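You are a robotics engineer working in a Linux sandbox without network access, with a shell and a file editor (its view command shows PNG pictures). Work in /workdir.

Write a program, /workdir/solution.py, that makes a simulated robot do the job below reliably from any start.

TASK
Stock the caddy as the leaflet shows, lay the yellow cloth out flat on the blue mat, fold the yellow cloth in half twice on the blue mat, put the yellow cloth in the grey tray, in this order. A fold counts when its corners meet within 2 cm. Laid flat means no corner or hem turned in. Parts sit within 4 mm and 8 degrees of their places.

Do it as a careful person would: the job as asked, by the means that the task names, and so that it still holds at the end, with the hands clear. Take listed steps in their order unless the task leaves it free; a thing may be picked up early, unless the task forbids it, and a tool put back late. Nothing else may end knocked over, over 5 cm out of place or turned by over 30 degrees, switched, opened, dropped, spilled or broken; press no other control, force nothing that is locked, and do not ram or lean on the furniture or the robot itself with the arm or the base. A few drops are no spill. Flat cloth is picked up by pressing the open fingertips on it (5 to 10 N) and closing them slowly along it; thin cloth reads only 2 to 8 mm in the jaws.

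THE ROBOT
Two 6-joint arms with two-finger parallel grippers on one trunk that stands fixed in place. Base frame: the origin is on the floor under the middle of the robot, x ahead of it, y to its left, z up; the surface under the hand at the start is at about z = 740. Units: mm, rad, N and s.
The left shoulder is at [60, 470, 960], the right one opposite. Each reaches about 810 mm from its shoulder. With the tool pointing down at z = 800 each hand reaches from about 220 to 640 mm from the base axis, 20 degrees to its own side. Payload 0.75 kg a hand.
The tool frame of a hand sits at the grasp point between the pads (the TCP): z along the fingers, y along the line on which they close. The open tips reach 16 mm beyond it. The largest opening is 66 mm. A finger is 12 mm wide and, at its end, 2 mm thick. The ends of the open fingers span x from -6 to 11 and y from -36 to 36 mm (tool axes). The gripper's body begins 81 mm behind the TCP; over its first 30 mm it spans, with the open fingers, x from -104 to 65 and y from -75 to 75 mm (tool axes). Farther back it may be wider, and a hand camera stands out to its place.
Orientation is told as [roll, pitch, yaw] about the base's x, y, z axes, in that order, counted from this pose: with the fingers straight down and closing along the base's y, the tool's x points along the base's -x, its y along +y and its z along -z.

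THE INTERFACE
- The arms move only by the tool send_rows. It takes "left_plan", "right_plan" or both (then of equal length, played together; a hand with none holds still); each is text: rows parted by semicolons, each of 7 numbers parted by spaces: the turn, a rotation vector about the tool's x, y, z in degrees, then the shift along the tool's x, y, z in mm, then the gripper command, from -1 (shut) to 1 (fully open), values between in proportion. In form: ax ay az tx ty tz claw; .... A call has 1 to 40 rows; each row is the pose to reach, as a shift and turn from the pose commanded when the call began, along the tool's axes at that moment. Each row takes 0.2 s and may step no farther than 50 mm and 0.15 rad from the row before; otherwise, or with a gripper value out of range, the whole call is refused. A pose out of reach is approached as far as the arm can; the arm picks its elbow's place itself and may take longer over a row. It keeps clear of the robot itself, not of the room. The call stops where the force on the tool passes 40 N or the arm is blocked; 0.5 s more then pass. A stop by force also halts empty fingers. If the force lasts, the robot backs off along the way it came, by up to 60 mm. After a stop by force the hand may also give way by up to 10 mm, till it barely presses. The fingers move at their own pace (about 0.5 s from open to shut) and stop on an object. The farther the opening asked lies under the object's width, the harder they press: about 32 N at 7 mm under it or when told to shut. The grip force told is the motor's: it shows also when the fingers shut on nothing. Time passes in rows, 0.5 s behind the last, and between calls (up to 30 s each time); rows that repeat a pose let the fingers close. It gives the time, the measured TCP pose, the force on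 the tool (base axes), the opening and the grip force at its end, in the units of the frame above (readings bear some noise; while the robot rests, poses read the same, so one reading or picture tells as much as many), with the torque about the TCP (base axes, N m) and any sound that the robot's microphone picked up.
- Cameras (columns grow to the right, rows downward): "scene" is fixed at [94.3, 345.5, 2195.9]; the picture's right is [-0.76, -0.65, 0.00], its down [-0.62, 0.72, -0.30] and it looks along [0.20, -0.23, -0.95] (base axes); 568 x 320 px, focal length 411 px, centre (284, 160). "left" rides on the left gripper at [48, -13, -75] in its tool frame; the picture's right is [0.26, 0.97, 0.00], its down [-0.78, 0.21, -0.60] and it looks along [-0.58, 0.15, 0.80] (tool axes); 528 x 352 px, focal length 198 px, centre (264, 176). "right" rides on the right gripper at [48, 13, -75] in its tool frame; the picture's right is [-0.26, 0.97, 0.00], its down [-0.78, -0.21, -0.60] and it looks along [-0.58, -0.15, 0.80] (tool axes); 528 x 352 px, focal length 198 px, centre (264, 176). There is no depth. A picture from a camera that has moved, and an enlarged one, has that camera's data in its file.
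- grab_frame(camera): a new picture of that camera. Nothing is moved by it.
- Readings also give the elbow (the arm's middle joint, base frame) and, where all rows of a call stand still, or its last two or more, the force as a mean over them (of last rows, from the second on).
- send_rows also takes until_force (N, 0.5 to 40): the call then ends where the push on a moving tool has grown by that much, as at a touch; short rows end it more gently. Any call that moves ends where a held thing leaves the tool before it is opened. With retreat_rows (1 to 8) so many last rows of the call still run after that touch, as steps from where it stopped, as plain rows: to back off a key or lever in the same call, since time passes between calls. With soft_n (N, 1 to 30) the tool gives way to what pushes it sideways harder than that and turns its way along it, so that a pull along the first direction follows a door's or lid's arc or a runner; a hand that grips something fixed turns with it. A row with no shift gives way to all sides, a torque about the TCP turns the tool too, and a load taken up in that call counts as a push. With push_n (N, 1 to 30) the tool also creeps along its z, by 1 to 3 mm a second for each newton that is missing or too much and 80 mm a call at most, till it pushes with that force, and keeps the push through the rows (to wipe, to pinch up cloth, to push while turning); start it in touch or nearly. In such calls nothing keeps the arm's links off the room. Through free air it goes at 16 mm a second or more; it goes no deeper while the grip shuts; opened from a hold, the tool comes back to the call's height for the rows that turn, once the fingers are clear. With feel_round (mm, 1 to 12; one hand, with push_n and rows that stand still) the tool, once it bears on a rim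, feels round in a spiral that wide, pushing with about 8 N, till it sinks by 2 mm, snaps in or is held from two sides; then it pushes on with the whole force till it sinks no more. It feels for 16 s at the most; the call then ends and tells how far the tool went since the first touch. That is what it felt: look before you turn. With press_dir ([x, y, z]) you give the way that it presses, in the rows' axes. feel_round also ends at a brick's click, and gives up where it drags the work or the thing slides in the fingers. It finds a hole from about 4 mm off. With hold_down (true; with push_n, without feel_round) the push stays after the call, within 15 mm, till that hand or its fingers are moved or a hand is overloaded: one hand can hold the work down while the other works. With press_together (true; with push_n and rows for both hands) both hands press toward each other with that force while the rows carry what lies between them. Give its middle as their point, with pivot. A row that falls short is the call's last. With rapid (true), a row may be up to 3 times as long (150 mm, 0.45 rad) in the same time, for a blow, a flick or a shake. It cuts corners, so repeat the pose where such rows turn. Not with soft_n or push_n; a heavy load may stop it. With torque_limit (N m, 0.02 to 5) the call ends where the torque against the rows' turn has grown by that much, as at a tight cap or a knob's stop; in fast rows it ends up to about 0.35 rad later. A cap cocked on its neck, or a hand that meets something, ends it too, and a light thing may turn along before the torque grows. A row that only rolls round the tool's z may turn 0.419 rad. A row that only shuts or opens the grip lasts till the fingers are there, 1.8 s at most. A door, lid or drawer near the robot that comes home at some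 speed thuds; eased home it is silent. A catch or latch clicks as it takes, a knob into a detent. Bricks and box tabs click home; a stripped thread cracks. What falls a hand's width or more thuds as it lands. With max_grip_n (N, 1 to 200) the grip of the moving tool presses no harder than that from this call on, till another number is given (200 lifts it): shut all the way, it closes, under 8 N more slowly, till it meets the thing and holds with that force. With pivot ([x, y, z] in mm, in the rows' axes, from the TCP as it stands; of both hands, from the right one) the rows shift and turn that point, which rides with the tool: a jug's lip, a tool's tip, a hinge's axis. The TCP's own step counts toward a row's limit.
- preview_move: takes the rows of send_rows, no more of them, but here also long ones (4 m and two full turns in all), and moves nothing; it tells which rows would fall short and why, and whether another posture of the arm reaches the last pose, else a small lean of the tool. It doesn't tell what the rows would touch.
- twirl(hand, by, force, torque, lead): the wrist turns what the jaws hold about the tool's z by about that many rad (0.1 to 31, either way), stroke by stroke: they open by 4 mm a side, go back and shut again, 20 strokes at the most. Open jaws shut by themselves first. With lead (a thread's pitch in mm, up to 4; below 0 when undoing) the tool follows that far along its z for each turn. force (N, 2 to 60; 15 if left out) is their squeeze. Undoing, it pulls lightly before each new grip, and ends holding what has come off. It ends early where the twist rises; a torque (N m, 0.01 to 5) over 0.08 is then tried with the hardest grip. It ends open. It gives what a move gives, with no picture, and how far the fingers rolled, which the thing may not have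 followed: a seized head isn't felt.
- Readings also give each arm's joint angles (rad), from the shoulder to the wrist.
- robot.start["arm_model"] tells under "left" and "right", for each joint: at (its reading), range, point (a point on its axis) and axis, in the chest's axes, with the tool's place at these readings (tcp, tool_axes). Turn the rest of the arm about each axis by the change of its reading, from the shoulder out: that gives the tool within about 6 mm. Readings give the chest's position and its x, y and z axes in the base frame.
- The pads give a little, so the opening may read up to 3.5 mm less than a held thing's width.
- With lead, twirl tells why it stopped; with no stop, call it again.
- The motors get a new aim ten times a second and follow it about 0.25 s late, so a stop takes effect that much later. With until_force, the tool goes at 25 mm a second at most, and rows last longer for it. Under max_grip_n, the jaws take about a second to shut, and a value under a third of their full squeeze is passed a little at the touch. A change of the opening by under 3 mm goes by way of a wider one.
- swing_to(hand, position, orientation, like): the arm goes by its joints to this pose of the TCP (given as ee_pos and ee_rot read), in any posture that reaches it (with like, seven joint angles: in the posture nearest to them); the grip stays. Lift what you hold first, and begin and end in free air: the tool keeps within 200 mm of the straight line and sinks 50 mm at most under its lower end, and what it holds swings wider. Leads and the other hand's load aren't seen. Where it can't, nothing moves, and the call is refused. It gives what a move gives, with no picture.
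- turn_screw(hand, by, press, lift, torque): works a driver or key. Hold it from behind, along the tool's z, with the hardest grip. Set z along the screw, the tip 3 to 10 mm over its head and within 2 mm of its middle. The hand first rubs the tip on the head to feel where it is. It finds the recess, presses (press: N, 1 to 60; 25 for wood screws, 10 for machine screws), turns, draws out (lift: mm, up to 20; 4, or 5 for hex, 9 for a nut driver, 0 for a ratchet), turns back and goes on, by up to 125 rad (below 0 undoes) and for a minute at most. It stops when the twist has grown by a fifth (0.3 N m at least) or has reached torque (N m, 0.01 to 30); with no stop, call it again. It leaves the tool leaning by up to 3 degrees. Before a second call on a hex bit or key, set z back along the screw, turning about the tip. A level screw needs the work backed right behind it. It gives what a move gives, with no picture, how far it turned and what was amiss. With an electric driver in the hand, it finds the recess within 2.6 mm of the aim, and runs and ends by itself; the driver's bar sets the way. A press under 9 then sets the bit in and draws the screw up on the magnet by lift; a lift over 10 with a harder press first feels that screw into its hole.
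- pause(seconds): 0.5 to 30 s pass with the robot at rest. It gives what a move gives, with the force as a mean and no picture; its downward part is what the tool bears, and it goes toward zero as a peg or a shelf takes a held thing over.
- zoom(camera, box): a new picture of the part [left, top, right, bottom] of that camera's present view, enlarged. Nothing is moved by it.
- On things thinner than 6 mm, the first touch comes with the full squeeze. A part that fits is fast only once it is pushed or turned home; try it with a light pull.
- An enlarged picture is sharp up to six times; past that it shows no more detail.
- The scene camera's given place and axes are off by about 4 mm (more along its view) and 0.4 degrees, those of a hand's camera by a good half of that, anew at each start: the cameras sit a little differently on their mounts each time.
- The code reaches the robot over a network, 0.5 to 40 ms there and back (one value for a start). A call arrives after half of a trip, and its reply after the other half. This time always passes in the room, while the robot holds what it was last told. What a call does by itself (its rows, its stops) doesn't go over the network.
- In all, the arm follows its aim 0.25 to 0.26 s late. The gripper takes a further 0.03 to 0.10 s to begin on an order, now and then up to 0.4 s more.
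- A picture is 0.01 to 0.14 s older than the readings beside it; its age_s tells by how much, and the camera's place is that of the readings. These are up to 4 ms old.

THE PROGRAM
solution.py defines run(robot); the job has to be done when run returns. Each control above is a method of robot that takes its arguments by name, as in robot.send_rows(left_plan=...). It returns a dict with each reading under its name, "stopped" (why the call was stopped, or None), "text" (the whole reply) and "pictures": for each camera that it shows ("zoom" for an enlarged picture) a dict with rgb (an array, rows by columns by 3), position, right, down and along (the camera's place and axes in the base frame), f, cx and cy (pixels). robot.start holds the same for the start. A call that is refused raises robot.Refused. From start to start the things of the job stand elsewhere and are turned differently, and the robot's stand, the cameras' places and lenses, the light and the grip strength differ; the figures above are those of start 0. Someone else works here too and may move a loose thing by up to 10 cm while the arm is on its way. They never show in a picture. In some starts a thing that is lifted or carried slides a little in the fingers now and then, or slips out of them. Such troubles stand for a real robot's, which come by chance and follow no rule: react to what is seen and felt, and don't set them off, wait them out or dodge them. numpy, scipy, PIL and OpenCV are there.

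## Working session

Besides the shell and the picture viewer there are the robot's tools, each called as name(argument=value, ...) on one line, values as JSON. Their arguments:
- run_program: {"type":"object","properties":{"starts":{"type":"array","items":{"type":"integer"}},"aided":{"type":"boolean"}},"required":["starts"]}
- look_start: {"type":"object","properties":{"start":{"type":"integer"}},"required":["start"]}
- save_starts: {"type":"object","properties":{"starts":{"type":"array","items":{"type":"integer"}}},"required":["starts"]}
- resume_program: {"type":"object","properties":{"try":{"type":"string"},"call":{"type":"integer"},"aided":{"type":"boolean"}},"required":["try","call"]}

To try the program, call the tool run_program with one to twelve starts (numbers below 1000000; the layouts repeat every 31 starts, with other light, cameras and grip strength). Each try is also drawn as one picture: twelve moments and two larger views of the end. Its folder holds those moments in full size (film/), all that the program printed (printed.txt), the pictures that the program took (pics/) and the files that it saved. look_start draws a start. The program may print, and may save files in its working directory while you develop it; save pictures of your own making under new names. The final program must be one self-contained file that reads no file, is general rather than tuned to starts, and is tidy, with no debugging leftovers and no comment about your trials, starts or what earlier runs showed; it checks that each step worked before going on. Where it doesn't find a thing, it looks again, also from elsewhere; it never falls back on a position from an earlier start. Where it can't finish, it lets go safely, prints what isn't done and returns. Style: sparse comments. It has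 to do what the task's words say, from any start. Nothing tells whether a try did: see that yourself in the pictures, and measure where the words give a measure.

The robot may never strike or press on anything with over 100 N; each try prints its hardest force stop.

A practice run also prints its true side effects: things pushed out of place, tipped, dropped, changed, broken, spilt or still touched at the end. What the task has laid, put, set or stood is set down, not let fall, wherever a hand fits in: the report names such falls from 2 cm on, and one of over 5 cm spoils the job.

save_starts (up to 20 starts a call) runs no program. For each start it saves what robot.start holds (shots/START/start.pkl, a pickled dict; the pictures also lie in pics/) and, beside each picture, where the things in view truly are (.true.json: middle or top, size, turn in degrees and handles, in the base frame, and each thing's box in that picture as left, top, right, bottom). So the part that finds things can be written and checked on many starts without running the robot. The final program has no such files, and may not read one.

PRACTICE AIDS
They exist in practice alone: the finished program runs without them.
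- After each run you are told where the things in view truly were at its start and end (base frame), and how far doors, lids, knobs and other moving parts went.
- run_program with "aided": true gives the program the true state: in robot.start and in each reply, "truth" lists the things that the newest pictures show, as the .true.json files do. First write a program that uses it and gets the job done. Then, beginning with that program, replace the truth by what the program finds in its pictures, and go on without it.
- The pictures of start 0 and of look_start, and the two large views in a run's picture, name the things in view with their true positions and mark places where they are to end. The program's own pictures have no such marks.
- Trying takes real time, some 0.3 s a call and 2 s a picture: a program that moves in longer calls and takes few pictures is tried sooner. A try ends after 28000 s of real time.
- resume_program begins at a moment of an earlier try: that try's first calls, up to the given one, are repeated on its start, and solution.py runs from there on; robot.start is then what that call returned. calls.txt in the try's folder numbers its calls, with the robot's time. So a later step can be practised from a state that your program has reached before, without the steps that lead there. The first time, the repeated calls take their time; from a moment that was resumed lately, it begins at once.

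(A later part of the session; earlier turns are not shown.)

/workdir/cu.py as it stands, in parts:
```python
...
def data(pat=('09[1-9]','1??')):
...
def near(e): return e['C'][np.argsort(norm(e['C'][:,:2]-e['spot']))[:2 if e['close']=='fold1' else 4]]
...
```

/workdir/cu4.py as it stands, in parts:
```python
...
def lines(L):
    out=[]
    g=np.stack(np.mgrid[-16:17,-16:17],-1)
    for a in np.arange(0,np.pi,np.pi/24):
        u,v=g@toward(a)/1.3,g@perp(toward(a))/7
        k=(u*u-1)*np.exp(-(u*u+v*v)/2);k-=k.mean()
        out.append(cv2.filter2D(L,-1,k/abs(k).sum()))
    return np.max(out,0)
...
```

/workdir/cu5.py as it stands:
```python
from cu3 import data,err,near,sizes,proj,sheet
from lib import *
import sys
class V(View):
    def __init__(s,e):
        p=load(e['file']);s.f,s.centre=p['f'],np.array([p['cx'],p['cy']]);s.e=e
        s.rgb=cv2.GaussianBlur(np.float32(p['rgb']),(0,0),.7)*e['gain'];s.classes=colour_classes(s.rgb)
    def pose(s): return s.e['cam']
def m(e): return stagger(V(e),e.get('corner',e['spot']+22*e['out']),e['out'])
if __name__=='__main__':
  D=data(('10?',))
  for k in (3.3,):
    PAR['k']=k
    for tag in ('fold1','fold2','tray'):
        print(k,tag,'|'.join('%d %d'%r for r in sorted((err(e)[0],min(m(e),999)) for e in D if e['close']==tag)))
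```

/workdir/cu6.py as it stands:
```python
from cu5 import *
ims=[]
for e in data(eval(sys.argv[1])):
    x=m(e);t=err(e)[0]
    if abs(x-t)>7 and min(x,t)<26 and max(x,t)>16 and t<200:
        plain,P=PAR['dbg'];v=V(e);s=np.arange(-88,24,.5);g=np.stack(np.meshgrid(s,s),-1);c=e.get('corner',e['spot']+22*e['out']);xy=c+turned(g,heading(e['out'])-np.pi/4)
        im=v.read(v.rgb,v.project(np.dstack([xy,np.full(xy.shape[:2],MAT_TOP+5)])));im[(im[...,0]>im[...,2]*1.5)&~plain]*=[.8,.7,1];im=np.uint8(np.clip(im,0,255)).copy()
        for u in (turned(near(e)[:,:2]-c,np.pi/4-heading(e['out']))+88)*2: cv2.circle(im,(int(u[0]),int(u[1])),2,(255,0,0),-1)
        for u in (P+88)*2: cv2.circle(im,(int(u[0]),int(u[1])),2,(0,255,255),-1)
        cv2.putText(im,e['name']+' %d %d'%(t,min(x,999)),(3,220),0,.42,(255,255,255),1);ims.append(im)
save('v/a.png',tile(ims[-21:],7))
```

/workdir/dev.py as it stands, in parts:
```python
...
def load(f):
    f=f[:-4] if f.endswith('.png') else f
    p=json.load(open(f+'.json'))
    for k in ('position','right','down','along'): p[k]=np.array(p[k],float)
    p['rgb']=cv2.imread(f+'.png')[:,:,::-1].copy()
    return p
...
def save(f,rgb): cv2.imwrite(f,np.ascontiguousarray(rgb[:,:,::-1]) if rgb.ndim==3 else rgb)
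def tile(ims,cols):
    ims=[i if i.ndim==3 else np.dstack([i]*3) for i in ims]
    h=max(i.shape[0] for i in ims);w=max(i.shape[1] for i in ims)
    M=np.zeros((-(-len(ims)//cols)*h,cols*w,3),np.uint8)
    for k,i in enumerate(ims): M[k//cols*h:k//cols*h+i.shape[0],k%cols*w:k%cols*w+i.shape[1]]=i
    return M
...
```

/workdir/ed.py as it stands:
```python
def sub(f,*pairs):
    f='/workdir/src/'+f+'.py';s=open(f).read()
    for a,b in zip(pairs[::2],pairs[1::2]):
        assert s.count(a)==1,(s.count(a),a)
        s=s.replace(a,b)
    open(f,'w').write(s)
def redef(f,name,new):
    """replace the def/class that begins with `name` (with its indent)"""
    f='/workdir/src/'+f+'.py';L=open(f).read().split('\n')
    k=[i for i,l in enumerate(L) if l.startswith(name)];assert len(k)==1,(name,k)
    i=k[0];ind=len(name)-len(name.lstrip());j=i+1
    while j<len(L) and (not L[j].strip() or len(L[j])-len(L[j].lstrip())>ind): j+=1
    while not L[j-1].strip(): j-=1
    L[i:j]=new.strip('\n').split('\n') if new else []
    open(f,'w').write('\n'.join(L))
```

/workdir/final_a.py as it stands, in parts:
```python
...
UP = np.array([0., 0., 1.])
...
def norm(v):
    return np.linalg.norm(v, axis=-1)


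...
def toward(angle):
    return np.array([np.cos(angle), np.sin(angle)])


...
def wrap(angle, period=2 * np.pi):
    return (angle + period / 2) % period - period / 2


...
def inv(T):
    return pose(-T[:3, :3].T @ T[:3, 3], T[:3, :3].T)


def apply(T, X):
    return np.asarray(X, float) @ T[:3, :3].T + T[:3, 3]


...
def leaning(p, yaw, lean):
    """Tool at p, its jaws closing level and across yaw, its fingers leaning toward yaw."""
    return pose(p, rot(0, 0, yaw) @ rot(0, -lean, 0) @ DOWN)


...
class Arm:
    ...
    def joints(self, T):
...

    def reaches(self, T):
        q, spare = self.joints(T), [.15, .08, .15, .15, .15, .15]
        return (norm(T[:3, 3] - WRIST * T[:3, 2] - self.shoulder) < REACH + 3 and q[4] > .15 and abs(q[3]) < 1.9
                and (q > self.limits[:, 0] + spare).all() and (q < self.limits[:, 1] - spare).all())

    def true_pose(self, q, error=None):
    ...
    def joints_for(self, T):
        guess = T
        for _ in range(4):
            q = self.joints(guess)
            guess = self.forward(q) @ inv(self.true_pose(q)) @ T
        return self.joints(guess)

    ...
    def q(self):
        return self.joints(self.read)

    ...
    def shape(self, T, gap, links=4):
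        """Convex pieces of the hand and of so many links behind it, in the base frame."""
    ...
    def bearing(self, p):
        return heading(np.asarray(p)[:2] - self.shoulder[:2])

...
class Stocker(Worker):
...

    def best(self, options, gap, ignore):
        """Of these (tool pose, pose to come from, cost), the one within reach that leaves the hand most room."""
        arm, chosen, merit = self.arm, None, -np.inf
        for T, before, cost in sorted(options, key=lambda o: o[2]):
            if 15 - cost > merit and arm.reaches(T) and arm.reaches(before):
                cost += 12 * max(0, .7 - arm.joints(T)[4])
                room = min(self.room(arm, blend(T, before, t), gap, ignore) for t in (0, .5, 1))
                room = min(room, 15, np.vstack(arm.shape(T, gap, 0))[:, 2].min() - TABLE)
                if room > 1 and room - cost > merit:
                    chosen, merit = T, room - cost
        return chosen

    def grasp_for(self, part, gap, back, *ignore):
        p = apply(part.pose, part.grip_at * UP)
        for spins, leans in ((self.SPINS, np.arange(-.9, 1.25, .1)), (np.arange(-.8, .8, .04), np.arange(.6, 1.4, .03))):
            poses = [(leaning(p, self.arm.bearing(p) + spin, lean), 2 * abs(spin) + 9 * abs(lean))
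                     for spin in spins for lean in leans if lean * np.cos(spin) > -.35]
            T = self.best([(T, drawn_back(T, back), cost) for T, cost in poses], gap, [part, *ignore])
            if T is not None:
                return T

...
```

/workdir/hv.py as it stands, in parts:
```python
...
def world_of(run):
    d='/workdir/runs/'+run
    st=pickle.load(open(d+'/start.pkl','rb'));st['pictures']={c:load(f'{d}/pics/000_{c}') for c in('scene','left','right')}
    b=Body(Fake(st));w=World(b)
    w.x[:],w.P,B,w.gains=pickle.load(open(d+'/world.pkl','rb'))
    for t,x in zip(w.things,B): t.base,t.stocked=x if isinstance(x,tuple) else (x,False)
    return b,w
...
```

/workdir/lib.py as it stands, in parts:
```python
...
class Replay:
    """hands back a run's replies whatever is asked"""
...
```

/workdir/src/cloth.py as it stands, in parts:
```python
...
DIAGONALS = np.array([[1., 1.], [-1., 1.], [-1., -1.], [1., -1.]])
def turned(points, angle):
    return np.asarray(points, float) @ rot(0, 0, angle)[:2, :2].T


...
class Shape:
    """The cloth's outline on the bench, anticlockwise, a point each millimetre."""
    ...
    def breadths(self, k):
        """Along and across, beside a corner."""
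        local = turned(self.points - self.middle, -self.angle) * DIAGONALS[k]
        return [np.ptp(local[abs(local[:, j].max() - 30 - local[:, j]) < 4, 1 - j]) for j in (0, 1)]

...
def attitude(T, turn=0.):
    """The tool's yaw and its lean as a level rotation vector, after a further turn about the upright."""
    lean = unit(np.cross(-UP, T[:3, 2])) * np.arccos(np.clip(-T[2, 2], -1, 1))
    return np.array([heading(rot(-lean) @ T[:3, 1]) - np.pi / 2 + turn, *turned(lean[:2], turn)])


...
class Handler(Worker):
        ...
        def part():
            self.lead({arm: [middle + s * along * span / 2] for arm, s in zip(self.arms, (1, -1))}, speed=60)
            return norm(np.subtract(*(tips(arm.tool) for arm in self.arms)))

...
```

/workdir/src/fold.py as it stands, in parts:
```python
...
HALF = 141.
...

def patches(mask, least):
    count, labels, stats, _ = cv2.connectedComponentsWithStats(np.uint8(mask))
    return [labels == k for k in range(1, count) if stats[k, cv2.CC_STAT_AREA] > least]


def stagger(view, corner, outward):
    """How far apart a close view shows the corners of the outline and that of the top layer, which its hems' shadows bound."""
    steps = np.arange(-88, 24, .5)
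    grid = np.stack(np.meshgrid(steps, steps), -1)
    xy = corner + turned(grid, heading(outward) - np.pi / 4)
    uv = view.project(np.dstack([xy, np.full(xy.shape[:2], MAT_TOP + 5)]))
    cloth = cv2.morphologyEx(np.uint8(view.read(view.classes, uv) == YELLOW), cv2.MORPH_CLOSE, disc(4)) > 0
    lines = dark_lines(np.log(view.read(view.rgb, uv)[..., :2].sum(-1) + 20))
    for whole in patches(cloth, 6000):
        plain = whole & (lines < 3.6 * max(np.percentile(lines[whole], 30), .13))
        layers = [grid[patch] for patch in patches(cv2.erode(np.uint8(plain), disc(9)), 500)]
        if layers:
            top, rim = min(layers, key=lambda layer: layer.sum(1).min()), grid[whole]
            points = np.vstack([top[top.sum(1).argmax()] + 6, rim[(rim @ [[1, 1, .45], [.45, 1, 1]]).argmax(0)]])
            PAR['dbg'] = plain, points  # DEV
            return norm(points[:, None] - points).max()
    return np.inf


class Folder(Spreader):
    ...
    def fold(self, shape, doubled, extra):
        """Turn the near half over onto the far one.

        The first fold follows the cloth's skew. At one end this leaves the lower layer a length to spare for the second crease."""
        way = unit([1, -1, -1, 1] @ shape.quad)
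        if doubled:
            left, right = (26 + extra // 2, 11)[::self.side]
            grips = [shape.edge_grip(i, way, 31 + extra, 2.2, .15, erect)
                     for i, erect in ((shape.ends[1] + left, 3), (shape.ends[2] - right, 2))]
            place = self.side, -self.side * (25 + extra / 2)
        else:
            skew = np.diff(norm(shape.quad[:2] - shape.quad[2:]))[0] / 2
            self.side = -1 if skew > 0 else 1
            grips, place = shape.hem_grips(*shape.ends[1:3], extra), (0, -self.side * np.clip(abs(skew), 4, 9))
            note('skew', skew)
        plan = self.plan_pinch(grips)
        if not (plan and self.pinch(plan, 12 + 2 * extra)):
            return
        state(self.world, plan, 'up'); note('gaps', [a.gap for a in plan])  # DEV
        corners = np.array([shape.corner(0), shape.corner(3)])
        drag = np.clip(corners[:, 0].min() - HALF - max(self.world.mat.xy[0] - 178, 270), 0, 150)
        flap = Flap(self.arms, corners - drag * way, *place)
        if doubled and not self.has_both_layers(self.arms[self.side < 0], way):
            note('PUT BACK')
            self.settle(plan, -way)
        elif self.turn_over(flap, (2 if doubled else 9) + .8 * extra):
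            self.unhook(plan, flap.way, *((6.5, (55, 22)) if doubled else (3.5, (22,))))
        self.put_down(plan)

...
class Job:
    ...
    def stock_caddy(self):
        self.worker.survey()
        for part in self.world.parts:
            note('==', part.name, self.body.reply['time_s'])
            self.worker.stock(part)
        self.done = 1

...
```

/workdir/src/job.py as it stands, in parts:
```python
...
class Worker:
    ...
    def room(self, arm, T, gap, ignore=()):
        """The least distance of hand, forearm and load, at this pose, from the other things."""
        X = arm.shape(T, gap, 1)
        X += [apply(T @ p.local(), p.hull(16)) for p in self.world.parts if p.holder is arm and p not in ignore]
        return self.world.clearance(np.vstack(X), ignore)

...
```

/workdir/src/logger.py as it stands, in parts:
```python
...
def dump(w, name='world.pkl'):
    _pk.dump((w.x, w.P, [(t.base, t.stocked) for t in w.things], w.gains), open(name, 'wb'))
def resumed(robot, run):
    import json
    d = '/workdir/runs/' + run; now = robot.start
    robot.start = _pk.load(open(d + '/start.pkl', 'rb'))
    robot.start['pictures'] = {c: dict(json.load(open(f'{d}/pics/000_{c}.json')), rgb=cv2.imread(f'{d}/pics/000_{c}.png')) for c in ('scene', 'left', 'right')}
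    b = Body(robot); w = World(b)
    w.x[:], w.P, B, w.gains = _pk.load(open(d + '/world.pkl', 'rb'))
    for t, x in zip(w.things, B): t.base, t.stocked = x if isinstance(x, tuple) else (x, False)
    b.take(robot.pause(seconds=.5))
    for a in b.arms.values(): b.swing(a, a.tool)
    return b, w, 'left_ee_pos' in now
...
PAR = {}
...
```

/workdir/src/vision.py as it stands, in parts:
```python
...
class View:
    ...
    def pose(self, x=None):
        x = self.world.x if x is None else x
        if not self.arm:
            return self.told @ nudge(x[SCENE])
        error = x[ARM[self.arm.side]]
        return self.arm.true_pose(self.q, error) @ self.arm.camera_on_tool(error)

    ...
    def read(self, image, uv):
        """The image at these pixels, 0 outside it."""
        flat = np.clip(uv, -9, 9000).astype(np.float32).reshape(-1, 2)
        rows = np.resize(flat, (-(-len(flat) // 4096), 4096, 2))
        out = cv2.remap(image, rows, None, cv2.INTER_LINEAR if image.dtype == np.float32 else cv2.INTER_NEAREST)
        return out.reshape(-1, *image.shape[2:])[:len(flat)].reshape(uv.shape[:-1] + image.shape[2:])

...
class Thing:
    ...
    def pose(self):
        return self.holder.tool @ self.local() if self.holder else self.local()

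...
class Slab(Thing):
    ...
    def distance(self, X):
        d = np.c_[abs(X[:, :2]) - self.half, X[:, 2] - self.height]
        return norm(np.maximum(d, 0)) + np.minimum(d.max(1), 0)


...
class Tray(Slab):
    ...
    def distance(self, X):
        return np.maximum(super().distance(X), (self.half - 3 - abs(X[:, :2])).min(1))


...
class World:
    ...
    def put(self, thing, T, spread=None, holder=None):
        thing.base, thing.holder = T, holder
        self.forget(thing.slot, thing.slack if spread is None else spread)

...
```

View /workdir/v/a.png

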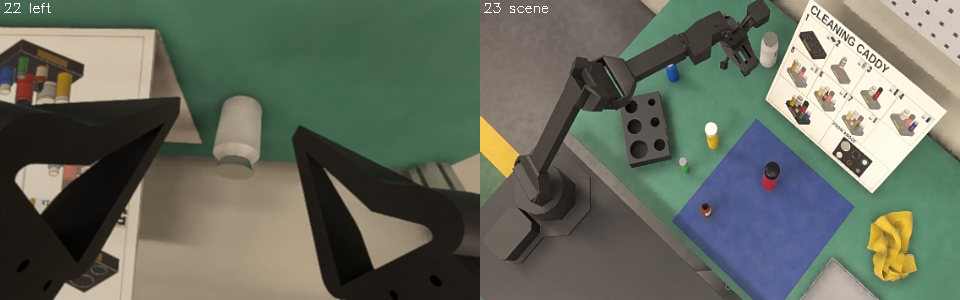

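```bash
cd /workdir && cat > t4.py <<'E'
from lib import *
import sys
job=Job(Replay('runs/'+sys.argv[1]))
try: job.stock_caddy()
except (Failed,StopIteration,AssertionError) as e: print(repr(e))
k=job.worker;w=job.world;a=k.arm;part=w.parts[0];pickle.dump((w.x,w.P,[(t.base,t.stocked) for t in w.things],w.gains),open('runs/'+sys.argv[1]+'/world.pkl','wb'))
print([(t.name,t.xy,round(t.yaw,2)) for t in w.things[1:5] if t.base is not None],part.grip_at,part.height,part.radius,part.xy)
p=apply(part.pose,part.grip_at*UP)
for spin in np.arange(-.9,.2,.1):
    print('%.1f'%spin,*['%s%3d'%('+' if a.reaches(T) else '-',k.room(a,T,66,[part])) for lean in np.arange(.8,1.55,.1) for T in [leaning(p,a.bearing(p)+spin,lean)]])
T=leaning(p,a.bearing(p)-.4,1.2)
for t in w.things[1:3]:
  if t.base is not None: print(t.name,[t.distance(apply(inv(t.pose),X)).min().round() for X in a.shape(T,66,1)])
E
python3 t4.py 114_start253; grep -n "alcohol" src/vision.py
```

```text
Failed('the hand cannot get at the alcohol dispenser')
[('grey tray', array([ 355.65, -327.32]), np.float64(0.0)), ('leaflet', array([776.,   8.]), np.float64(0.0)), ('caddy', array([364.71, 436.49]), np.float64(0.93)), ('alcohol dispenser', array([780.35, 293.3 ]), np.float64(-0.0))] 60 98.0 26.0 [780.35 293.3 ]
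-0.9 - 38 - 37 - 37 - 37 - 37 - 29 - 16 - 11
-0.8 - 36 - 35 - 35 - 34 - 34 - 30 - 24 - 17
-0.7 - 34 - 33 - 33 - 32 - 32 - 19 - 13 -  8
-0.6 - 32 - 31 - 31 - 31 - 31 - 17 -  0 - -2
-0.5 - 30 - 30 - 30 - 29 - 29 - 29 - 13 - -5
-0.4 - 26 - 29 - 29 - 29 - 29 - 29 - 22 -  8
-0.3 - 22 - 24 - 27 - 28 - 28 - 28 - 28 - 25
-0.2 - 16 - 20 - 22 - 24 - 26 - 28 - 28 - 28
-0.1 -  9 - 12 - 16 - 19 - 21 - 22 - 23 - 22
-0.0 -  3 -  4 -  7 - 10 - 12 - 14 - 13 - 12
0.1 - -1 -  0 -  0 -  1 -  3 -  4 -  3 -  3
grey tray [np.float64(636.0), np.float64(552.0), np.float64(648.0), np.float64(552.0), np.float64(543.0), np.float64(593.0), np.float64(602.0), np.float64(595.0), np.float64(604.0)]
leaflet [np.float64(84.0), np.float64(29.0), np.float64(117.0), np.float64(38.0), np.float64(50.0), np.float64(93.0), np.float64(87.0), np.float64(95.0), np.float64(148.0)]
323:        Part('alcohol dispenser', [(0, 26), (69, 26), (78, 17), (84, 17), (98, 21)], 78, PALE, PALE | DARK, 60, (-60, 26.4), 26.6),
```

```bash
cd /workdir && python3 - <<'E'
from ed import *
sub('core','''        q, spare = self.joints(T), [.15, .08, .15, .15, .15, .15]
''','''        q, spare = self.joints(T), [.15, .08, .15, .15, .15, .15]
        if utmost and q[1] > self.limits[1, 1] - spare[1]:
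            q[1], spare[1] = self.joints_for(T)[1], .005
''','def reaches(self, T):','def reaches(self, T, utmost=False):')
sub('stock','def best(self, options, gap, ignore):','def best(self, options, gap, ignore, utmost=False):',
'arm.reaches(T) and arm.reaches(before)','arm.reaches(T, utmost) and arm.reaches(before, utmost)',
'gap, [part, *ignore])','gap, [part, *ignore], leans[0] > 0)')
E
cat > t5.py <<'E'
from hv import *
b,w=world_of('114_start253');k=Stocker(b,w);p=w.parts[0];a=k.arm;print(a.error[[1,12]])
for d in (0,5,10,15,20,25):
    w.put(p,pose([780+d,293,740]));T=k.grasp_for(p,66,72);print(d,None if T is None else (a.joints_for(T),np.degrees(attitude(T))))
E
python3 t5.py; grep -h "search alcohol" runs/103_start160/notes.txt | tail -1
cat > ts.py <<'E'
import sys,glob,re,numpy as np
n=np.linalg.norm;R=[]
for r in sorted(sum((glob.glob('runs/%s*'%a) for a in sys.argv[1:]),[])):
    raw=open(r+'/notes.txt').read().split('\n');N=[re.sub(r'^\[\d+\] ','',l) for l in raw]
    for e,l in enumerate(N):
        if not l.startswith('===== tray'): continue
        b=max([0]+[i for i in range(e) if N[i].startswith('=====')])
        S=[(np.array(eval(l.split('tips')[1].split('C')[0]),float)[0],np.array(eval(l.split(' C ')[1]),float)) for l in N[b:e] if ' tips ' in l]
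        if len(S)<3: continue
        F0,F=[np.array(re.findall(r'-?\d+',l)[:12],float).reshape(4,3) for l in [l for l in N[:e] if l.startswith('cloth')][-2:]]
        S=[(S[0][0],F0)]+S+[(S[-1][0],F)]
        D=np.array([n((C-t)[:,:2],axis=1) for t,C in S]);D-=D[0];D-=np.median(D,1)[:,None];j=D[-1].argmin()
        nip=[l for l in N[b:e] if l.startswith('nipped')][-1];pl=[l for l in N[b:e] if l.startswith('plan')][-1]
        print(r[-3:],raw[e].split(']')[0][1:],D[1:,j].round().astype(int),re.sub(r'\.0\b|[\[\],]','',nip[7:]),'|',pl.split('],')[-1][:-2]);R.append(D[1:,j])
print(np.mean(R,0))
E
python3 ts.py 113 114
```

```text
[-0. -0.]
0 (array([-0.2 ,  1.21,  0.64, -0.35,  0.43,  0.43]), array([-22.98, -19.46, -45.89]))
5 (array([-0.2 ,  1.21,  0.67, -0.45,  0.35,  0.52]), array([-22.89, -20.72, -49.09]))
10 (array([-0.19,  1.21,  0.72, -0.73,  0.24,  0.8 ]), array([-22.8 , -22.64, -53.88]))
15 None
20 None
25 None
[23] search alcohol dispenser [770. 284.] 0.00 0.81 935Traceback (most recent call last):
  File "/workdir/ts.py", line 13, in <module>
    nip=[l for l in N[b:e] if l.startswith('nipped')][-1];pl=[l for l in N[b:e] if l.startswith('plan')][-1]
                                                             ~~~~~~~~~~~~~~~~~~~~~~~~~~~~~~~~~~~~~~~~~~~^^^^
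IndexError: list index out of range
```

```bash
cd /workdir && python3 - <<'E'
from ed import *
sub('stock','''                cost += 12 * max(0, .7 - arm.joints(T)[4])
''','''                q = arm.joints(T)
                cost += 12 * max(0, .7 - q[4]) + 250 * max(0, q[1] + .08 - arm.limits[1, 1])
''')
E
python3 t5.py; sed -i "s/;pl=.*//; s/,'|',pl.split('\],')\[-1\]\[:-2\])/)/" ts.py; python3 ts.py 113 114
```

```text
[-0. -0.]
0 (array([-0.21,  1.15,  0.84, -0.79,  0.16,  0.84]), array([-20.69, -20.65, -54.67]))
5 (array([-0.2 ,  1.18,  0.79, -0.7 ,  0.18,  0.75]), array([-20.6 , -20.56, -54.71]))
10 (array([-0.19,  1.21,  0.75, -0.9 ,  0.21,  0.97]), array([-22.8 , -23.31, -55.46]))
15 None
20 None
25 None
230 521 [ 0 -1 -6 -7] 9.7 12 5 1 -7 -5 18
231 416 [ 1  1 -4 -4] 8.2 14 2 0 -6 -5 18
232 582 [-1 -2 -5 -6] 9 14 7 1 -5 -5 16
234 371 [ -9 -11 -13 -13] 6.4 16 2 -0 -5 -4 15
234 578 [-1 -1 -2 -2] 8 17 3 -1 -5 -4 16
235 436 [-1 -2 -3 -3] 2.8 14 9 2 -5 -5 19
236 381 [ 0 -4 -7 -6] 7.9 16 3 1 -6 -4 18
248 348 [-8 -4 -5 -5] 8.2 13 7 1 -5 -6 17
248 602 [ 0  1 -2 -2] 7 14 6 1 -6 -4 16
249 499 [-1  0 -1 -2] 8.8 16 11 2 -7 -7 18
250 441 [ 0 -6 -5 -6] 8.4 14 7 1 -6 -7 19
251 422 [ 1 -6 -7 -7] 8.8 13 6 2 -5 -6 17
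252 336 [ 1 -1 -2 -1] 8.3 12 6 1 -5 -2 16
252 529 [ 3  0 -3 -2] 3.1 15 7 1 -6 -2 19
254 349 [ 2  2 -3 -1] 7.8 14 5 4 -6 -7 20
255 386 [ 1  0 -5 -5] 8.2 15 7 -1 -7 -6 18
256 444 [-3 -6 -9 -8] 7.6 14 7 -1 -6 -6 15
258 517 [-2 -1 -2 -2] 7.6 16 6 3 -6 -4 18
259 372 [ 0  0  0 -1] 2.3 11 3 0 -6 -5 17
260 708 [-4 -5 -5 -5] 3.2 13 1 -0 -6 -3 16
264 338 [ 1 -1 -3 -5] 8.8 18 6 3 -6 -4 16
265 373 [ 0 -1 -8 -7] 9.2 15 3 3 -4 -1 16
266 387 [ 1 -2 -8 -7] 9.8 17 12 2 -4 -5 19
266 610 [ 0  0 -5 -5] 10.1 16 10 2 -6 -6 20
[-0.80989046 -2.13378361 -4.76672339 -4.5360528 ]
```

```bash
cd /workdir && python3 cu6.py "('114',)"; sed -n 1,30p cu2.py
```

```text
from cu import *
import sys
K=2
def rect(e,z=5):
    p=load(e['file']);A=np.array([turned(e['out'],-np.pi/4),turned(e['out'],np.pi/4)])
    s=np.arange(-50*K,45*K)/K;uv=np.stack(np.meshgrid(s,s),-1);xy=e['spot']+uv@A
    px=np.float32(proj(e,p,np.dstack([xy,np.full(xy.shape[:2],MAT_TOP+z)])))
    rgb=cv2.remap(cv2.GaussianBlur(np.float32(p['rgb']),(0,0),.7),px[...,0],px[...,1],cv2.INTER_LINEAR)
    eye=e['cam'][:3,3];C=near(e);Cp=eye[:2]+(C[:,:2]-eye[:2])*((eye[2]-MAT_TOP-z)/(eye[2]-C[:,2]))[:,None]
    return rgb,((Cp-e['spot'])@A.T+50)*K
if __name__=='__main__':
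    D=[e for e in data() if e['close']==sys.argv[1]][-int(sys.argv[2]):];ims=[]
    for e in D:
        rgb,C=rect(e);L=np.log(rgb[...,:2].sum(-1)+20)
        g=cv2.GaussianBlur(L,(0,0),1.2);G=np.hypot(cv2.Sobel(g,-1,1,0),cv2.Sobel(g,-1,0,1))/8
        im=np.uint8(np.clip(np.dstack([G]*3)/.03*255,0,255)).copy()
        for u in C: cv2.circle(im,(int(u[0]),int(u[1])),2,(255,0,0),-1)
        cv2.putText(im,e['name']+' %d/%d'%err(e),(3,186),0,.42,(0,255,255),1);ims.append(im)
    save('v/a.png',tile(ims,8))
```

View /workdir/v/a.png

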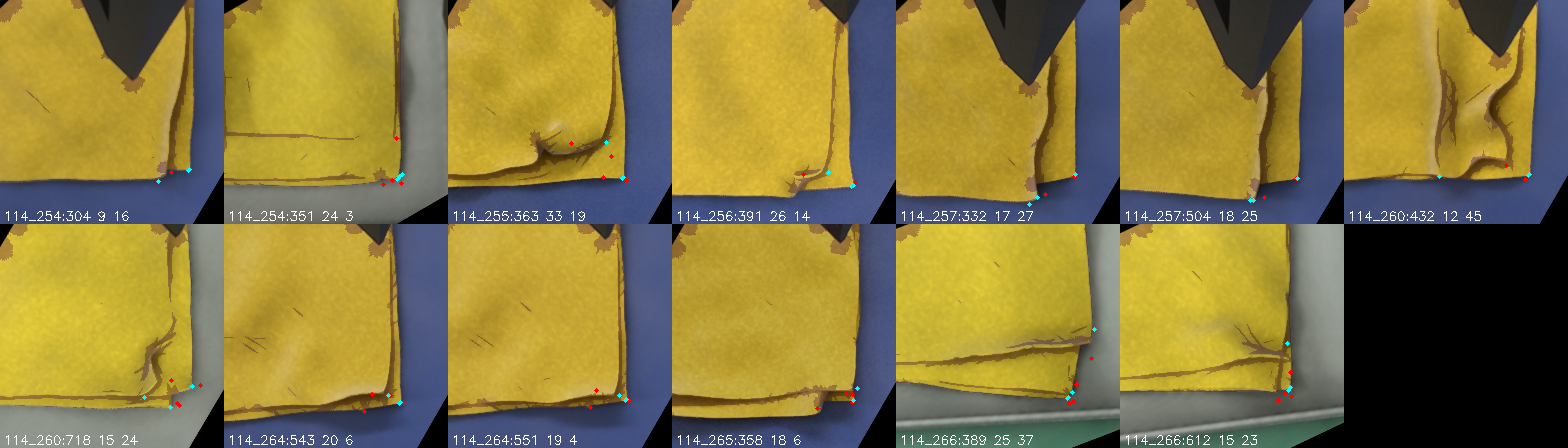

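```bash
cd /workdir && python3 - <<'E'
from ed import *
sub('fold','''def patches(mask, least):''','''def prolonged(mask):
    """The mask with its long lines along the axes drawn on a little, for a hem's shadow may fade."""
    def bar(angle, half):
        ends = np.int32(half * (1 + np.outer([-1, 1], toward(angle))) + .5)
        return cv2.polylines(np.zeros((2 * half + 1,) * 2, np.uint8), [ends], False, 1)

    angles = np.add.outer([0, np.pi / 2], np.arange(-.24, .25, .04)).ravel()
    return np.any([mask] + [cv2.dilate(cv2.erode(np.uint8(mask), bar(a, 32), borderValue=0), bar(a, 80)) for a in angles], 0)


def patches(mask, least):''',"plain = whole & (lines < 3.6 * max(np.percentile(lines[whole], 30), .13))",
"plain = whole & ~prolonged(whole & (lines > 3.6 * max(np.percentile(lines[whole], 30), .13)))")
E
cat > cu7.py <<'E'
from cu5 import *
import lib
P=lib.prolonged;R=[]
for e in data(('111','112','113','114')):
    lib.prolonged=P;a=m(e);lib.prolonged=lambda x:x;b=m(e)
    if abs(a-b)>2.5: print(e['name'],e['close'],'true %d old %d new %d'%(err(e)[0],min(b,999),min(a,999)))
E
python3 cu7.py; (python3 fa.py 113 1; python3 fa.py 114 1) | sed 's/Bmv[^T]*//g' 
```

```text
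111_195:354 fold2 true 15 old 16 new 21
111_195:371 tray true 16 old 18 new 26
111_197:530 fold1 true 18 old 9 new 12
111_198:423 fold1 true 6 old 5 new 9
111_198:648 fold1 true 11 old 9 new 13
111_205:295 fold1 true 6 old 14 new 19
112_220:319 fold2 true 31 old 26 new 35
112_221:304 fold1 true 4 old 9 new 14
113_230:484 fold2 true 6 old 6 new 9
113_230:523 tray true 10 old 13 new 16
113_231:361 fold1 true 3 old 4 new 9
113_232:567 fold2 true 10 old 8 new 19
113_234:537 fold1 true 15 old 13 new 18
113_235:413 fold2 true 14 old 17 new 14
113_248:305 fold1 true 6 old 5 new 12
113_248:333 fold2 true 17 old 18 new 22
113_248:350 tray true 22 old 29 new 31
113_249:360 fold2 true 42 old 2 new 24
113_250:443 tray true 16 old 18 new 15
114_252:290 fold1 true 3 old 2 new 8
114_252:320 fold2 true 15 old 14 new 16
114_252:531 tray true 9 old 10 new 14
114_255:388 tray true 12 old 8 new 15
114_258:519 tray true 10 old 10 new 15
114_260:432 fold1 true 12 old 45 new 48
114_266:372 fold2 true 12 old 12 new 17
229 384 F1   4 | tip -33,-19 T-B -27,  7 >  -7,  0 z14/31 | tip -35, 31 T-B -23, 12 >   5,  8 z 1/12
229 484 F1  -4 | tip -35,-24 T-B -76, -6 > -82, -7 z 2/ 6 | tip -31, 20 T-B   8,  0 >  15,  2 z 1/13
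229 670 F1  -8 | tip -39,-35 T-B -15,-12 > -13, -8 z 3/15 | tip -29,  8 T-B -15, -9 >  -2, -8 z13/13
230 336 F1  -3 | tip -40,-29 T-B -49,-14 > -13,-10 z 1/ 9 | tip -27, 29 T-B  16, 15 >  19,  4 z 2/ 1
230 448 F1  -3 | tip -27,-27 T-B   1, -4 >  -3, -3 z 6/ 6 | tip -29, 17 T-B  -5, -3 >   0, -2 z 8/15
231 346 F1   2 | tip -36,-21 T-B  -4, -1 >  -3, -1 z 1/ 2 | tip -32, 26 T-B  -6, 15 >  -5, 16 z 1/12
232 314 F1   4 | tip -31,-23 T-B -65,  4 >  15,-17 z 3/13 | tip -30, 32 T-B -17, 24 >  24,  3 z 8/10
232 378 F1   5 | tip -36,-27 T-B -45,-16 > -60,-11 z 1/25 | tip -41, 39 T-B   2, 26 >  21, 18 z 5/ 5
232 528 F1   2 | tip -41, -9 T-B -12, 15 >  -4, 11 z 3/10 | tip -28, 27 T-B -17, 15 >   0,  8 z 9/20
233 283 F1  -5 | tip -31,-29 T-B -26, -9 >  -6, -4 z 2/13 | tip -32, 19 T-B -16, -2 >  -4, -4 z 2/12
233 828 F1  -3 | tip -30,-30 T-B -17, -7 >  -2, -6 z 4/14 | tip -33, 20 T-B -16,  2 >  -4, -2 z 1/ 1
234 320 F1  -7 | tip -41,-33 T-B -35,-14 >  -8, -5 z 5/18 | tip -31, 13 T-B  -2, -6 >   4, -6 z 1/ 6
234 521 F1 -10 | tip -34,-41 T-B -29,-27 >  -4,-15 z 9/16 | tip -26, 19 T-B  -1, -6 >   1, -6 z 2/ 2
235 377 F1   4 | tip -36,-18 T-B -10,  9 >  -5,  9 z 9/ 6 | tip -34, 30 T-B   4, 18 >   7, 13 z 1/ 1
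236 330 F1  -3 | tip -33,-28 T-B -33,-25 >  -4, -7 z10/ 8 | tip -36, 21 T-B  -5,  1 >   1,  1 z 2/ 5
248 297 F1  11 | tip -25,-18 T-B -27, -2 >  -7,  2 z13/11 | tip -36, 32 T-B  -6, 19 >  -1, 13 z 5/ 8
248 551 F1  12 | tip -29,-13 T-B -10,  5 >  -5,  4 z 6/ 5 | tip -31, 34 T-B  -9, 22 > -12, 22 z10/ 1
249 310 F1  -2 | tip -31,-28 T-B  -2, -8 >   8, -9 z11/17 | tip -38, 22 T-B -54, 17 >  14, -1 z 1/13
249 448 F1   3 | tip -36,-19 T-B -16,  7 >  -5,  8 z 1/12 | tip -30, 31 T-B  -6, 11 >   8, 14 z 7/13
250 360 F1   4 | tip -32,-15 T-B  -8,  8 >  -5, 10 z 7/ 4 | tip -29, 35 T-B  10, 14 >  10, 13 z 1/ 4
251 345 F1  -9 | tip -40,-34 T-B -12,-23 >   0,-15 z 5/ 6 | tip -31, 11 T-B -39, -8 >  -5, -8 z10/11
252 282 F1  -8 | tip -34,-30 T-B -15,-12 >  -8, -9 z 1/14 | tip -35, 15 T-B  -7, -3 >  -1, -3 z 1/ 1
252 476 F1   5 | tip -37,-15 T-B -12,  8 >  -3,  8 z 1/ 8 | tip -32, 33 T-B -19, 18 >  -3, 17 z 1/17
254 296 F1   2 | tip -33,-24 T-B -18,  0 > -10,  0 z 1/15 | tip -29, 28 T-B   1, 13 >   5,  5 z 4/ 2
255 311 F1   7 | tip -36,-13 T-B -20,  9 >  -9, 12 z 1/13 | tip -32, 30 T-B -12, 10 >   0,  8 z 6/16
256 375 F1   9 | tip -34,-17 T-B -30,  4 > -11,  6 z11/16 | tip -29, 35 T-B -18, 31 >  -3, 27 z 1/18
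257 318 F1   5 | tip -37,-10 T-B -22,  8 > -14,  9 z 1/15 | tip -31, 28 T-B -15,  8 >  -7,  8 z11/13
257 496 F1   0 | tip -34,-17 T-B -29,  8 > -17, 10 z 3/18 | tip -35, 27 T-B  -9, 15 >   0, 11 z 2/13
258 334 F1   3 | tip -34, -8 T-B -18, 10 >  -2,  9 z 1/14 | tip -30, 31 T-B -54, 11 >  21, 21 z 3/ 1
258 464 F1  -2 | tip -35,-30 T-B  -8,-19 >  -7,-11 z11/ 2 | tip -31, 20 T-B -12, -5 > -10, -4 z 2/ 9
259 312 F1  -1 | tip -32,-34 T-B -16, -7 >  -5, -8 z 7/12 | tip -34, 19 T-B -21,  1 >  -9,  1 z 8/13
260 412 F1   0 | tip -36,-22 T-B -10, -5 > -12, -5 z 1/11 | tip -29, 24 T-B   2,  5 >   7,  2 z 1/ 8
260 641 F1   0 | tip -37,-27 T-B -14, -2 >  -5,  3 z10/ 8 | tip -34, 24 T-B -38,  4 >  -2,  2 z 3/10
264 285 F1   4 | tip -34,-17 T-B   1,  7 >   7,  5 z 3/ 5 | tip -27, 26 T-B   3, 10 >   6, 10 z 1/ 6
264 505 F1   5 | tip -27,-13 T-B  -2,  2 >  -1,  5 z 7/ 7 | tip -31, 33 T-B   0, 20 >  10, 17 z 1/12
265 319 F1   9 | tip -28, -2 T-B -20, 11 >  -2,  2 z 8/ 8 | tip -32, 29 T-B -41,  5 > -19, 14 z 1/14
266 326 F1   4 | tip -33,-11 T-B  -4, 10 >  -2, 10 z 1/ 1 | tip -35, 21 T-B -16,  6 >  -7,  6 z 1/15
266 555 F1   5 | tip -30,-12 T-B  -6,  4 >   8,  2 z 2/12 | tip -35, 34 T-B  -9, 15 >  -3, 14 z 1/16
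```

```bash
cd /workdir && python3 - <<'E'
from ed import *
sub('fold',"bar(a, 32), borderValue=0), bar(a, 80))","bar(a, 48), borderValue=0), bar(a, 90))","np.arange(-.24, .25, .04)","np.arange(-.2, .21, .02)","np.clip(abs(skew), 4, 9)","np.clip(abs(skew), 4, 7)")
E
python3 cu7.py; tail -qn1 runs/114_*/notes.txt | tr '\n' ' '; python3 - <<'E'
from dev import *
import collections
for r in (264,255):
  L=pickle.load(open('runs/114_start%d/log.pkl'%r,'rb'));T=collections.Counter();R=collections.Counter();N=collections.Counter();t=0
  for l in L:
    n=l['reply'].get('time_s',t);k=l['call']+l['args'].get('camera','')[:1]+('S' if t<198 else '');T[k]+=n-t;R[k]+=l['real'];N[k]+=1;t=n
  print({k:(N[k],int(T[k]),int(R[k])) for k in T})
E
```

```text
111_195:371 tray true 16 old 18 new 25
111_203:375 tray true 14 old 18 new 15
113_231:361 fold1 true 3 old 4 new 7
113_235:413 fold2 true 14 old 17 new 14
113_235:421 fold2 true 13 old 15 new 10
113_248:305 fold1 true 6 old 5 new 10
113_249:360 fold2 true 42 old 2 new 24
114_252:290 fold1 true 3 old 2 new 5
114_255:388 tray true 12 old 8 new 13
[533] real 1960.75 cpu 128.18 [25] real 93.46 cpu 13.78 [353] real 1168.86 cpu 75.19 [390] real 1292.48 cpu 87.66 [456] real 1498.80 cpu 112.42 [690] real 2663.75 cpu 176.39 [521] real 1706.88 cpu 113.72 [376] real 1198.99 cpu 80.47 [732] real 2469.74 cpu 163.30 [696] real 2669.94 cpu 184.65 [377] real 1257.45 cpu 84.56 [623] real 2099.26 cpu 140.75 {'swing_toS': (2, 1, 1), 'send_rowsS': (110, 197, 175), 'grab_framesS': (2, 0, 1), 'grab_framelS': (30, 0, 22), 'zoomsS': (7, 0, 4), 'zoomlS': (29, 0, 17), 'grab_framel': (28, 0, 16), 'zooml': (1, 0, 0), 'send_rows': (391, 1234, 2129), 'grab_framer': (40, 0, 23), 'zooms': (33, 0, 17), 'swing_to': (14, 10, 7), 'zoomr': (9, 0, 4)}
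{'swing_toS': (2, 1, 1), 'send_rowsS': (111, 197, 178), 'grab_framesS': (2, 0, 1), 'grab_framelS': (30, 0, 21), 'zoomsS': (7, 0, 3), 'zoomlS': (29, 0, 17), 'grab_framel': (13, 0, 8), 'zooml': (1, 0, 0), 'send_rows': (149, 474, 885), 'grab_framer': (23, 0, 15), 'zooms': (14, 0, 7), 'swing_to': (4, 3, 2), 'zoomr': (5, 0, 2)}
```

```bash
cd /workdir && python3 - <<'E'
from cu5 import *
ims=[]
for e in data(('114_start254','111_start195')):
    if e['close']=='tray':
        print(m(e));ims.append(np.uint8(PAR['dbg'][0])*255)
save('v/a.png',tile(ims,4))
E
```

```text
Traceback (most recent call last):
  File "<stdin>", line 6, in <module>
  File "/workdir/dev.py", line 22, in tile
    h=max(i.shape[0] for i in ims);w=max(i.shape[1] for i in ims)
ValueError: max() iterable argument is empty
```

View /workdir/v/a.png

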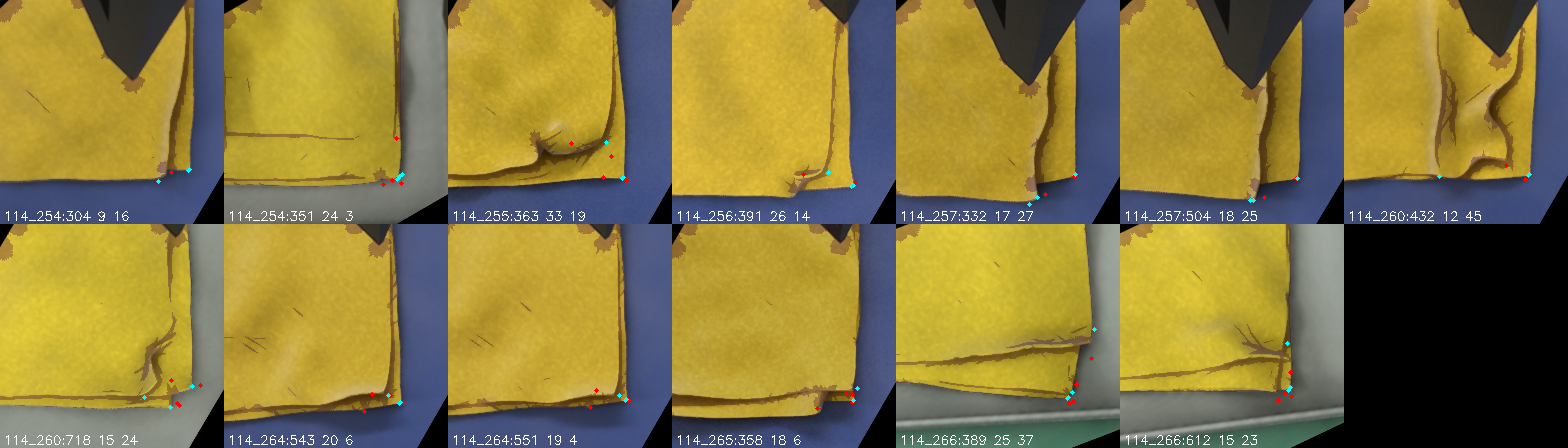

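```bash
cd /workdir && python3 - <<'E'
from cu5 import *
import lib
ims=[];D=lib.dark_lines
def dl(x): PAR['l']=D(x);return PAR['l']
lib.dark_lines=dl
for e in data(('114','111')):
    if e['name'] in('114_254:351','111_195:371'):
        print(m(e),np.percentile(PAR['l'][20:150,20:150],30));ims+=[np.uint8(PAR['dbg'][0])*255,np.uint8(np.clip(PAR['l']*250,0,255))]
save('v/a.png',tile(ims,4))
E
```

```text
25.104780421266383 0.15492393
4.0 0.12161839
```

View /workdir/v/a.png

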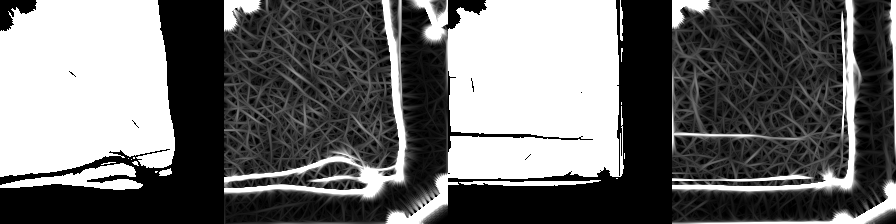

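```bash
cd /workdir && python3 - <<'E'
from ed import *
redef('fold','def prolonged','''def hem_shadows(strength):
    """Where the strength of dark lines passes 1, and where long lines along the axes go on more faintly."""
    def bar(angle, half):
        ends = np.int32(half * (1 + np.outer([-1, 1], toward(angle))) + .5)
        return cv2.polylines(np.zeros((2 * half + 1,) * 2, np.uint8), [ends], False, 1)

    found = strength > 1
    for angle in np.add.outer([0, np.pi / 2], np.arange(-.2, .21, .025)).ravel():
        mean = cv2.filter2D(np.minimum(strength, 1), -1, bar(angle, 40) / bar(angle, 40).sum())
        found |= cv2.dilate(np.uint8(mean > .88), bar(angle, 56)) > 0
    return found''')
sub('fold',"~prolonged(whole & (lines > 3.6 * max(np.percentile(lines[whole], 30), .13)))","~hem_shadows(whole * lines / (3.6 * max(np.percentile(lines[whole], 30), .13)))")
E
sed -i 's/prolonged/hem_shadows/g; s/lambda x:x;/lambda x:x>1;/' cu7.py; python3 cu7.py
```

```text
111_194:347 tray true 12 old 3 new 7
111_195:371 tray true 16 old 18 new 23
111_197:532 fold1 true 26 old 0 new 3
111_198:480 tray true 15 old 2 new 7
111_202:291 fold1 true 16 old 2 new 7
111_203:375 tray true 14 old 18 new 15
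112_220:319 fold2 true 31 old 26 new 35
113_231:361 fold1 true 3 old 4 new 8
113_232:567 fold2 true 10 old 8 new 17
113_232:584 tray true 13 old 11 new 14
113_234:381 tray true 26 old 33 new 26
113_234:537 fold1 true 15 old 13 new 17
113_235:413 fold2 true 14 old 17 new 14
113_248:305 fold1 true 6 old 5 new 14
113_248:350 tray true 22 old 29 new 33
113_249:360 fold2 true 42 old 2 new 24
114_252:290 fold1 true 3 old 2 new 7
114_252:531 tray true 9 old 10 new 14
114_254:351 tray true 24 old 3 new 19
114_255:388 tray true 12 old 8 new 15
114_258:474 fold1 true 14 old 12 new 15
114_260:432 fold1 true 12 old 45 new 48
114_265:327 fold1 true 2 old 6 new 12
114_266:372 fold2 true 12 old 12 new 15
```

```bash
cd /workdir && sed -n '/^def hem_shadows/,/^class Folder/p' src/fold.py; ls runs | tail -2
```

```text
def hem_shadows(strength):
    """Where the strength of dark lines passes 1, and where long lines along the axes go on more faintly."""
    def bar(angle, half):
        ends = np.int32(half * (1 + np.outer([-1, 1], toward(angle))) + .5)
        return cv2.polylines(np.zeros((2 * half + 1,) * 2, np.uint8), [ends], False, 1)

    found = strength > 1
    for angle in np.add.outer([0, np.pi / 2], np.arange(-.2, .21, .025)).ravel():
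        mean = cv2.filter2D(np.minimum(strength, 1), -1, bar(angle, 40) / bar(angle, 40).sum())
        found |= cv2.dilate(np.uint8(mean > .88), bar(angle, 56)) > 0
    return found


def patches(mask, least):
    count, labels, stats, _ = cv2.connectedComponentsWithStats(np.uint8(mask))
    return [labels == k for k in range(1, count) if stats[k, cv2.CC_STAT_AREA] > least]


def stagger(view, corner, outward):
    """How far apart a close view shows the corners of the outline and that of the top layer, which its hems' shadows bound."""
    steps = np.arange(-88, 24, .5)
    grid = np.stack(np.meshgrid(steps, steps), -1)
    xy = corner + turned(grid, heading(outward) - np.pi / 4)
    uv = view.project(np.dstack([xy, np.full(xy.shape[:2], MAT_TOP + 5)]))
    cloth = cv2.morphologyEx(np.uint8(view.read(view.classes, uv) == YELLOW), cv2.MORPH_CLOSE, disc(4)) > 0
    lines = dark_lines(np.log(view.read(view.rgb, uv)[..., :2].sum(-1) + 20))
    for whole in patches(cloth, 6000):
        plain = whole & ~hem_shadows(whole * lines / (3.6 * max(np.percentile(lines[whole], 30), .13)))
        layers = [grid[patch] for patch in patches(cv2.erode(np.uint8(plain), disc(9)), 500)]
        if layers:
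            top, rim = min(layers, key=lambda layer: layer.sum(1).min()), grid[whole]
            points = np.vstack([top[top.sum(1).argmax()] + 6, rim[(rim @ [[1, 1, .45], [.45, 1, 1]]).argmax(0)]])
            PAR['dbg'] = plain, points  # DEV
            return norm(points[:, None] - points).max()
    return np.inf


class Folder(Spreader):
114_start265
114_start266
```

```bash
cd /workdir; cat > cu8.py <<'E'
from cu5 import *
from multiprocessing import Pool
def f(e):
    S=Shape.__new__(Shape);S.points=e['points'];mid,_,a=cv2.minAreaRect(np.float32(S.points));S.middle,S.angle=np.array(mid),wrap(np.radians(a),np.pi/2)
    k=(turned(DIAGONALS,S.angle)@e['out']).argmax();C=near(e)
    return e['close'],int(err(e)[0]),int(norm(C[:,None]-C).max()),int(min(m(e),99)),int(max(2*wrap(b-5,HALF) for b in S.breadths(k)))
R=[f(e) for e in data(('111','112','113','114')) if e['close']!='fold1']
for tag in ('fold2','tray'):
    print(tag,' | '.join('%d/%d: %d,%d'%r[1:] for r in sorted((r for r in R if r[0]==tag),key=lambda r:max(r[3:])) if r[1]<40 and (r[2]>16 or max(r[3:])>16)))
E
python3 cu8.py
```

```text
fold2 15/17: 5,6 | 18/21: 8,3 | 18/19: 9,0 | 16/17: 10,3 | 16/17: 10,4 | 11/20: 10,-2 | 18/27: 11,-6 | 15/19: 2,11 | 11/21: 11,-5 | 15/22: 12,2 | 14/22: 13,-9 | 12/21: 15,-6 | 17/17: 16,-9 | 17/27: 16,-6 | 14/15: 17,5 | 16/16: 17,-1 | 10/10: 17,-1 | 15/18: 14,17 | 13/14: 18,10 | 18/18: 19,0 | 33/33: 19,4 | 17/21: 20,9 | 19/19: 20,3 | 20/22: 6,21 | 37/37: 22,13 | 25/25: 22,2 | 19/22: 4,22 | 23/23: 23,10 | 23/23: 25,12 | 27/28: 26,22 | 21/29: 27,-10 | 28/28: 29,29 | 33/33: 33,25 | 31/33: 35,7
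tray 19/20: 14,13 | 15/17: 6,14 | 15/17: 15,2 | 18/20: 16,9 | 15/17: 7,16 | 14/17: 16,4 | 16/17: 18,10 | 15/18: 19,18 | 24/24: 19,13 | 17/17: 19,5 | 21/26: 20,9 | 19/21: 20,11 | 16/19: 20,3 | 15/18: 20,-1 | 16/18: 21,5 | 19/21: 22,13 | 15/21: 22,15 | 16/16: 23,20 | 15/16: 23,-4 | 24/24: 24,14 | 20/23: 24,8 | 22/25: 24,23 | 26/28: 25,-2 | 15/21: 25,9 | 26/30: 26,4 | 21/27: 28,8 | 23/26: 24,29 | 26/30: 31,15 | 25/29: 31,11 | 27/31: 32,17 | 22/26: 33,5 | 31/37: 36,4 | 25/29: 37,12
```

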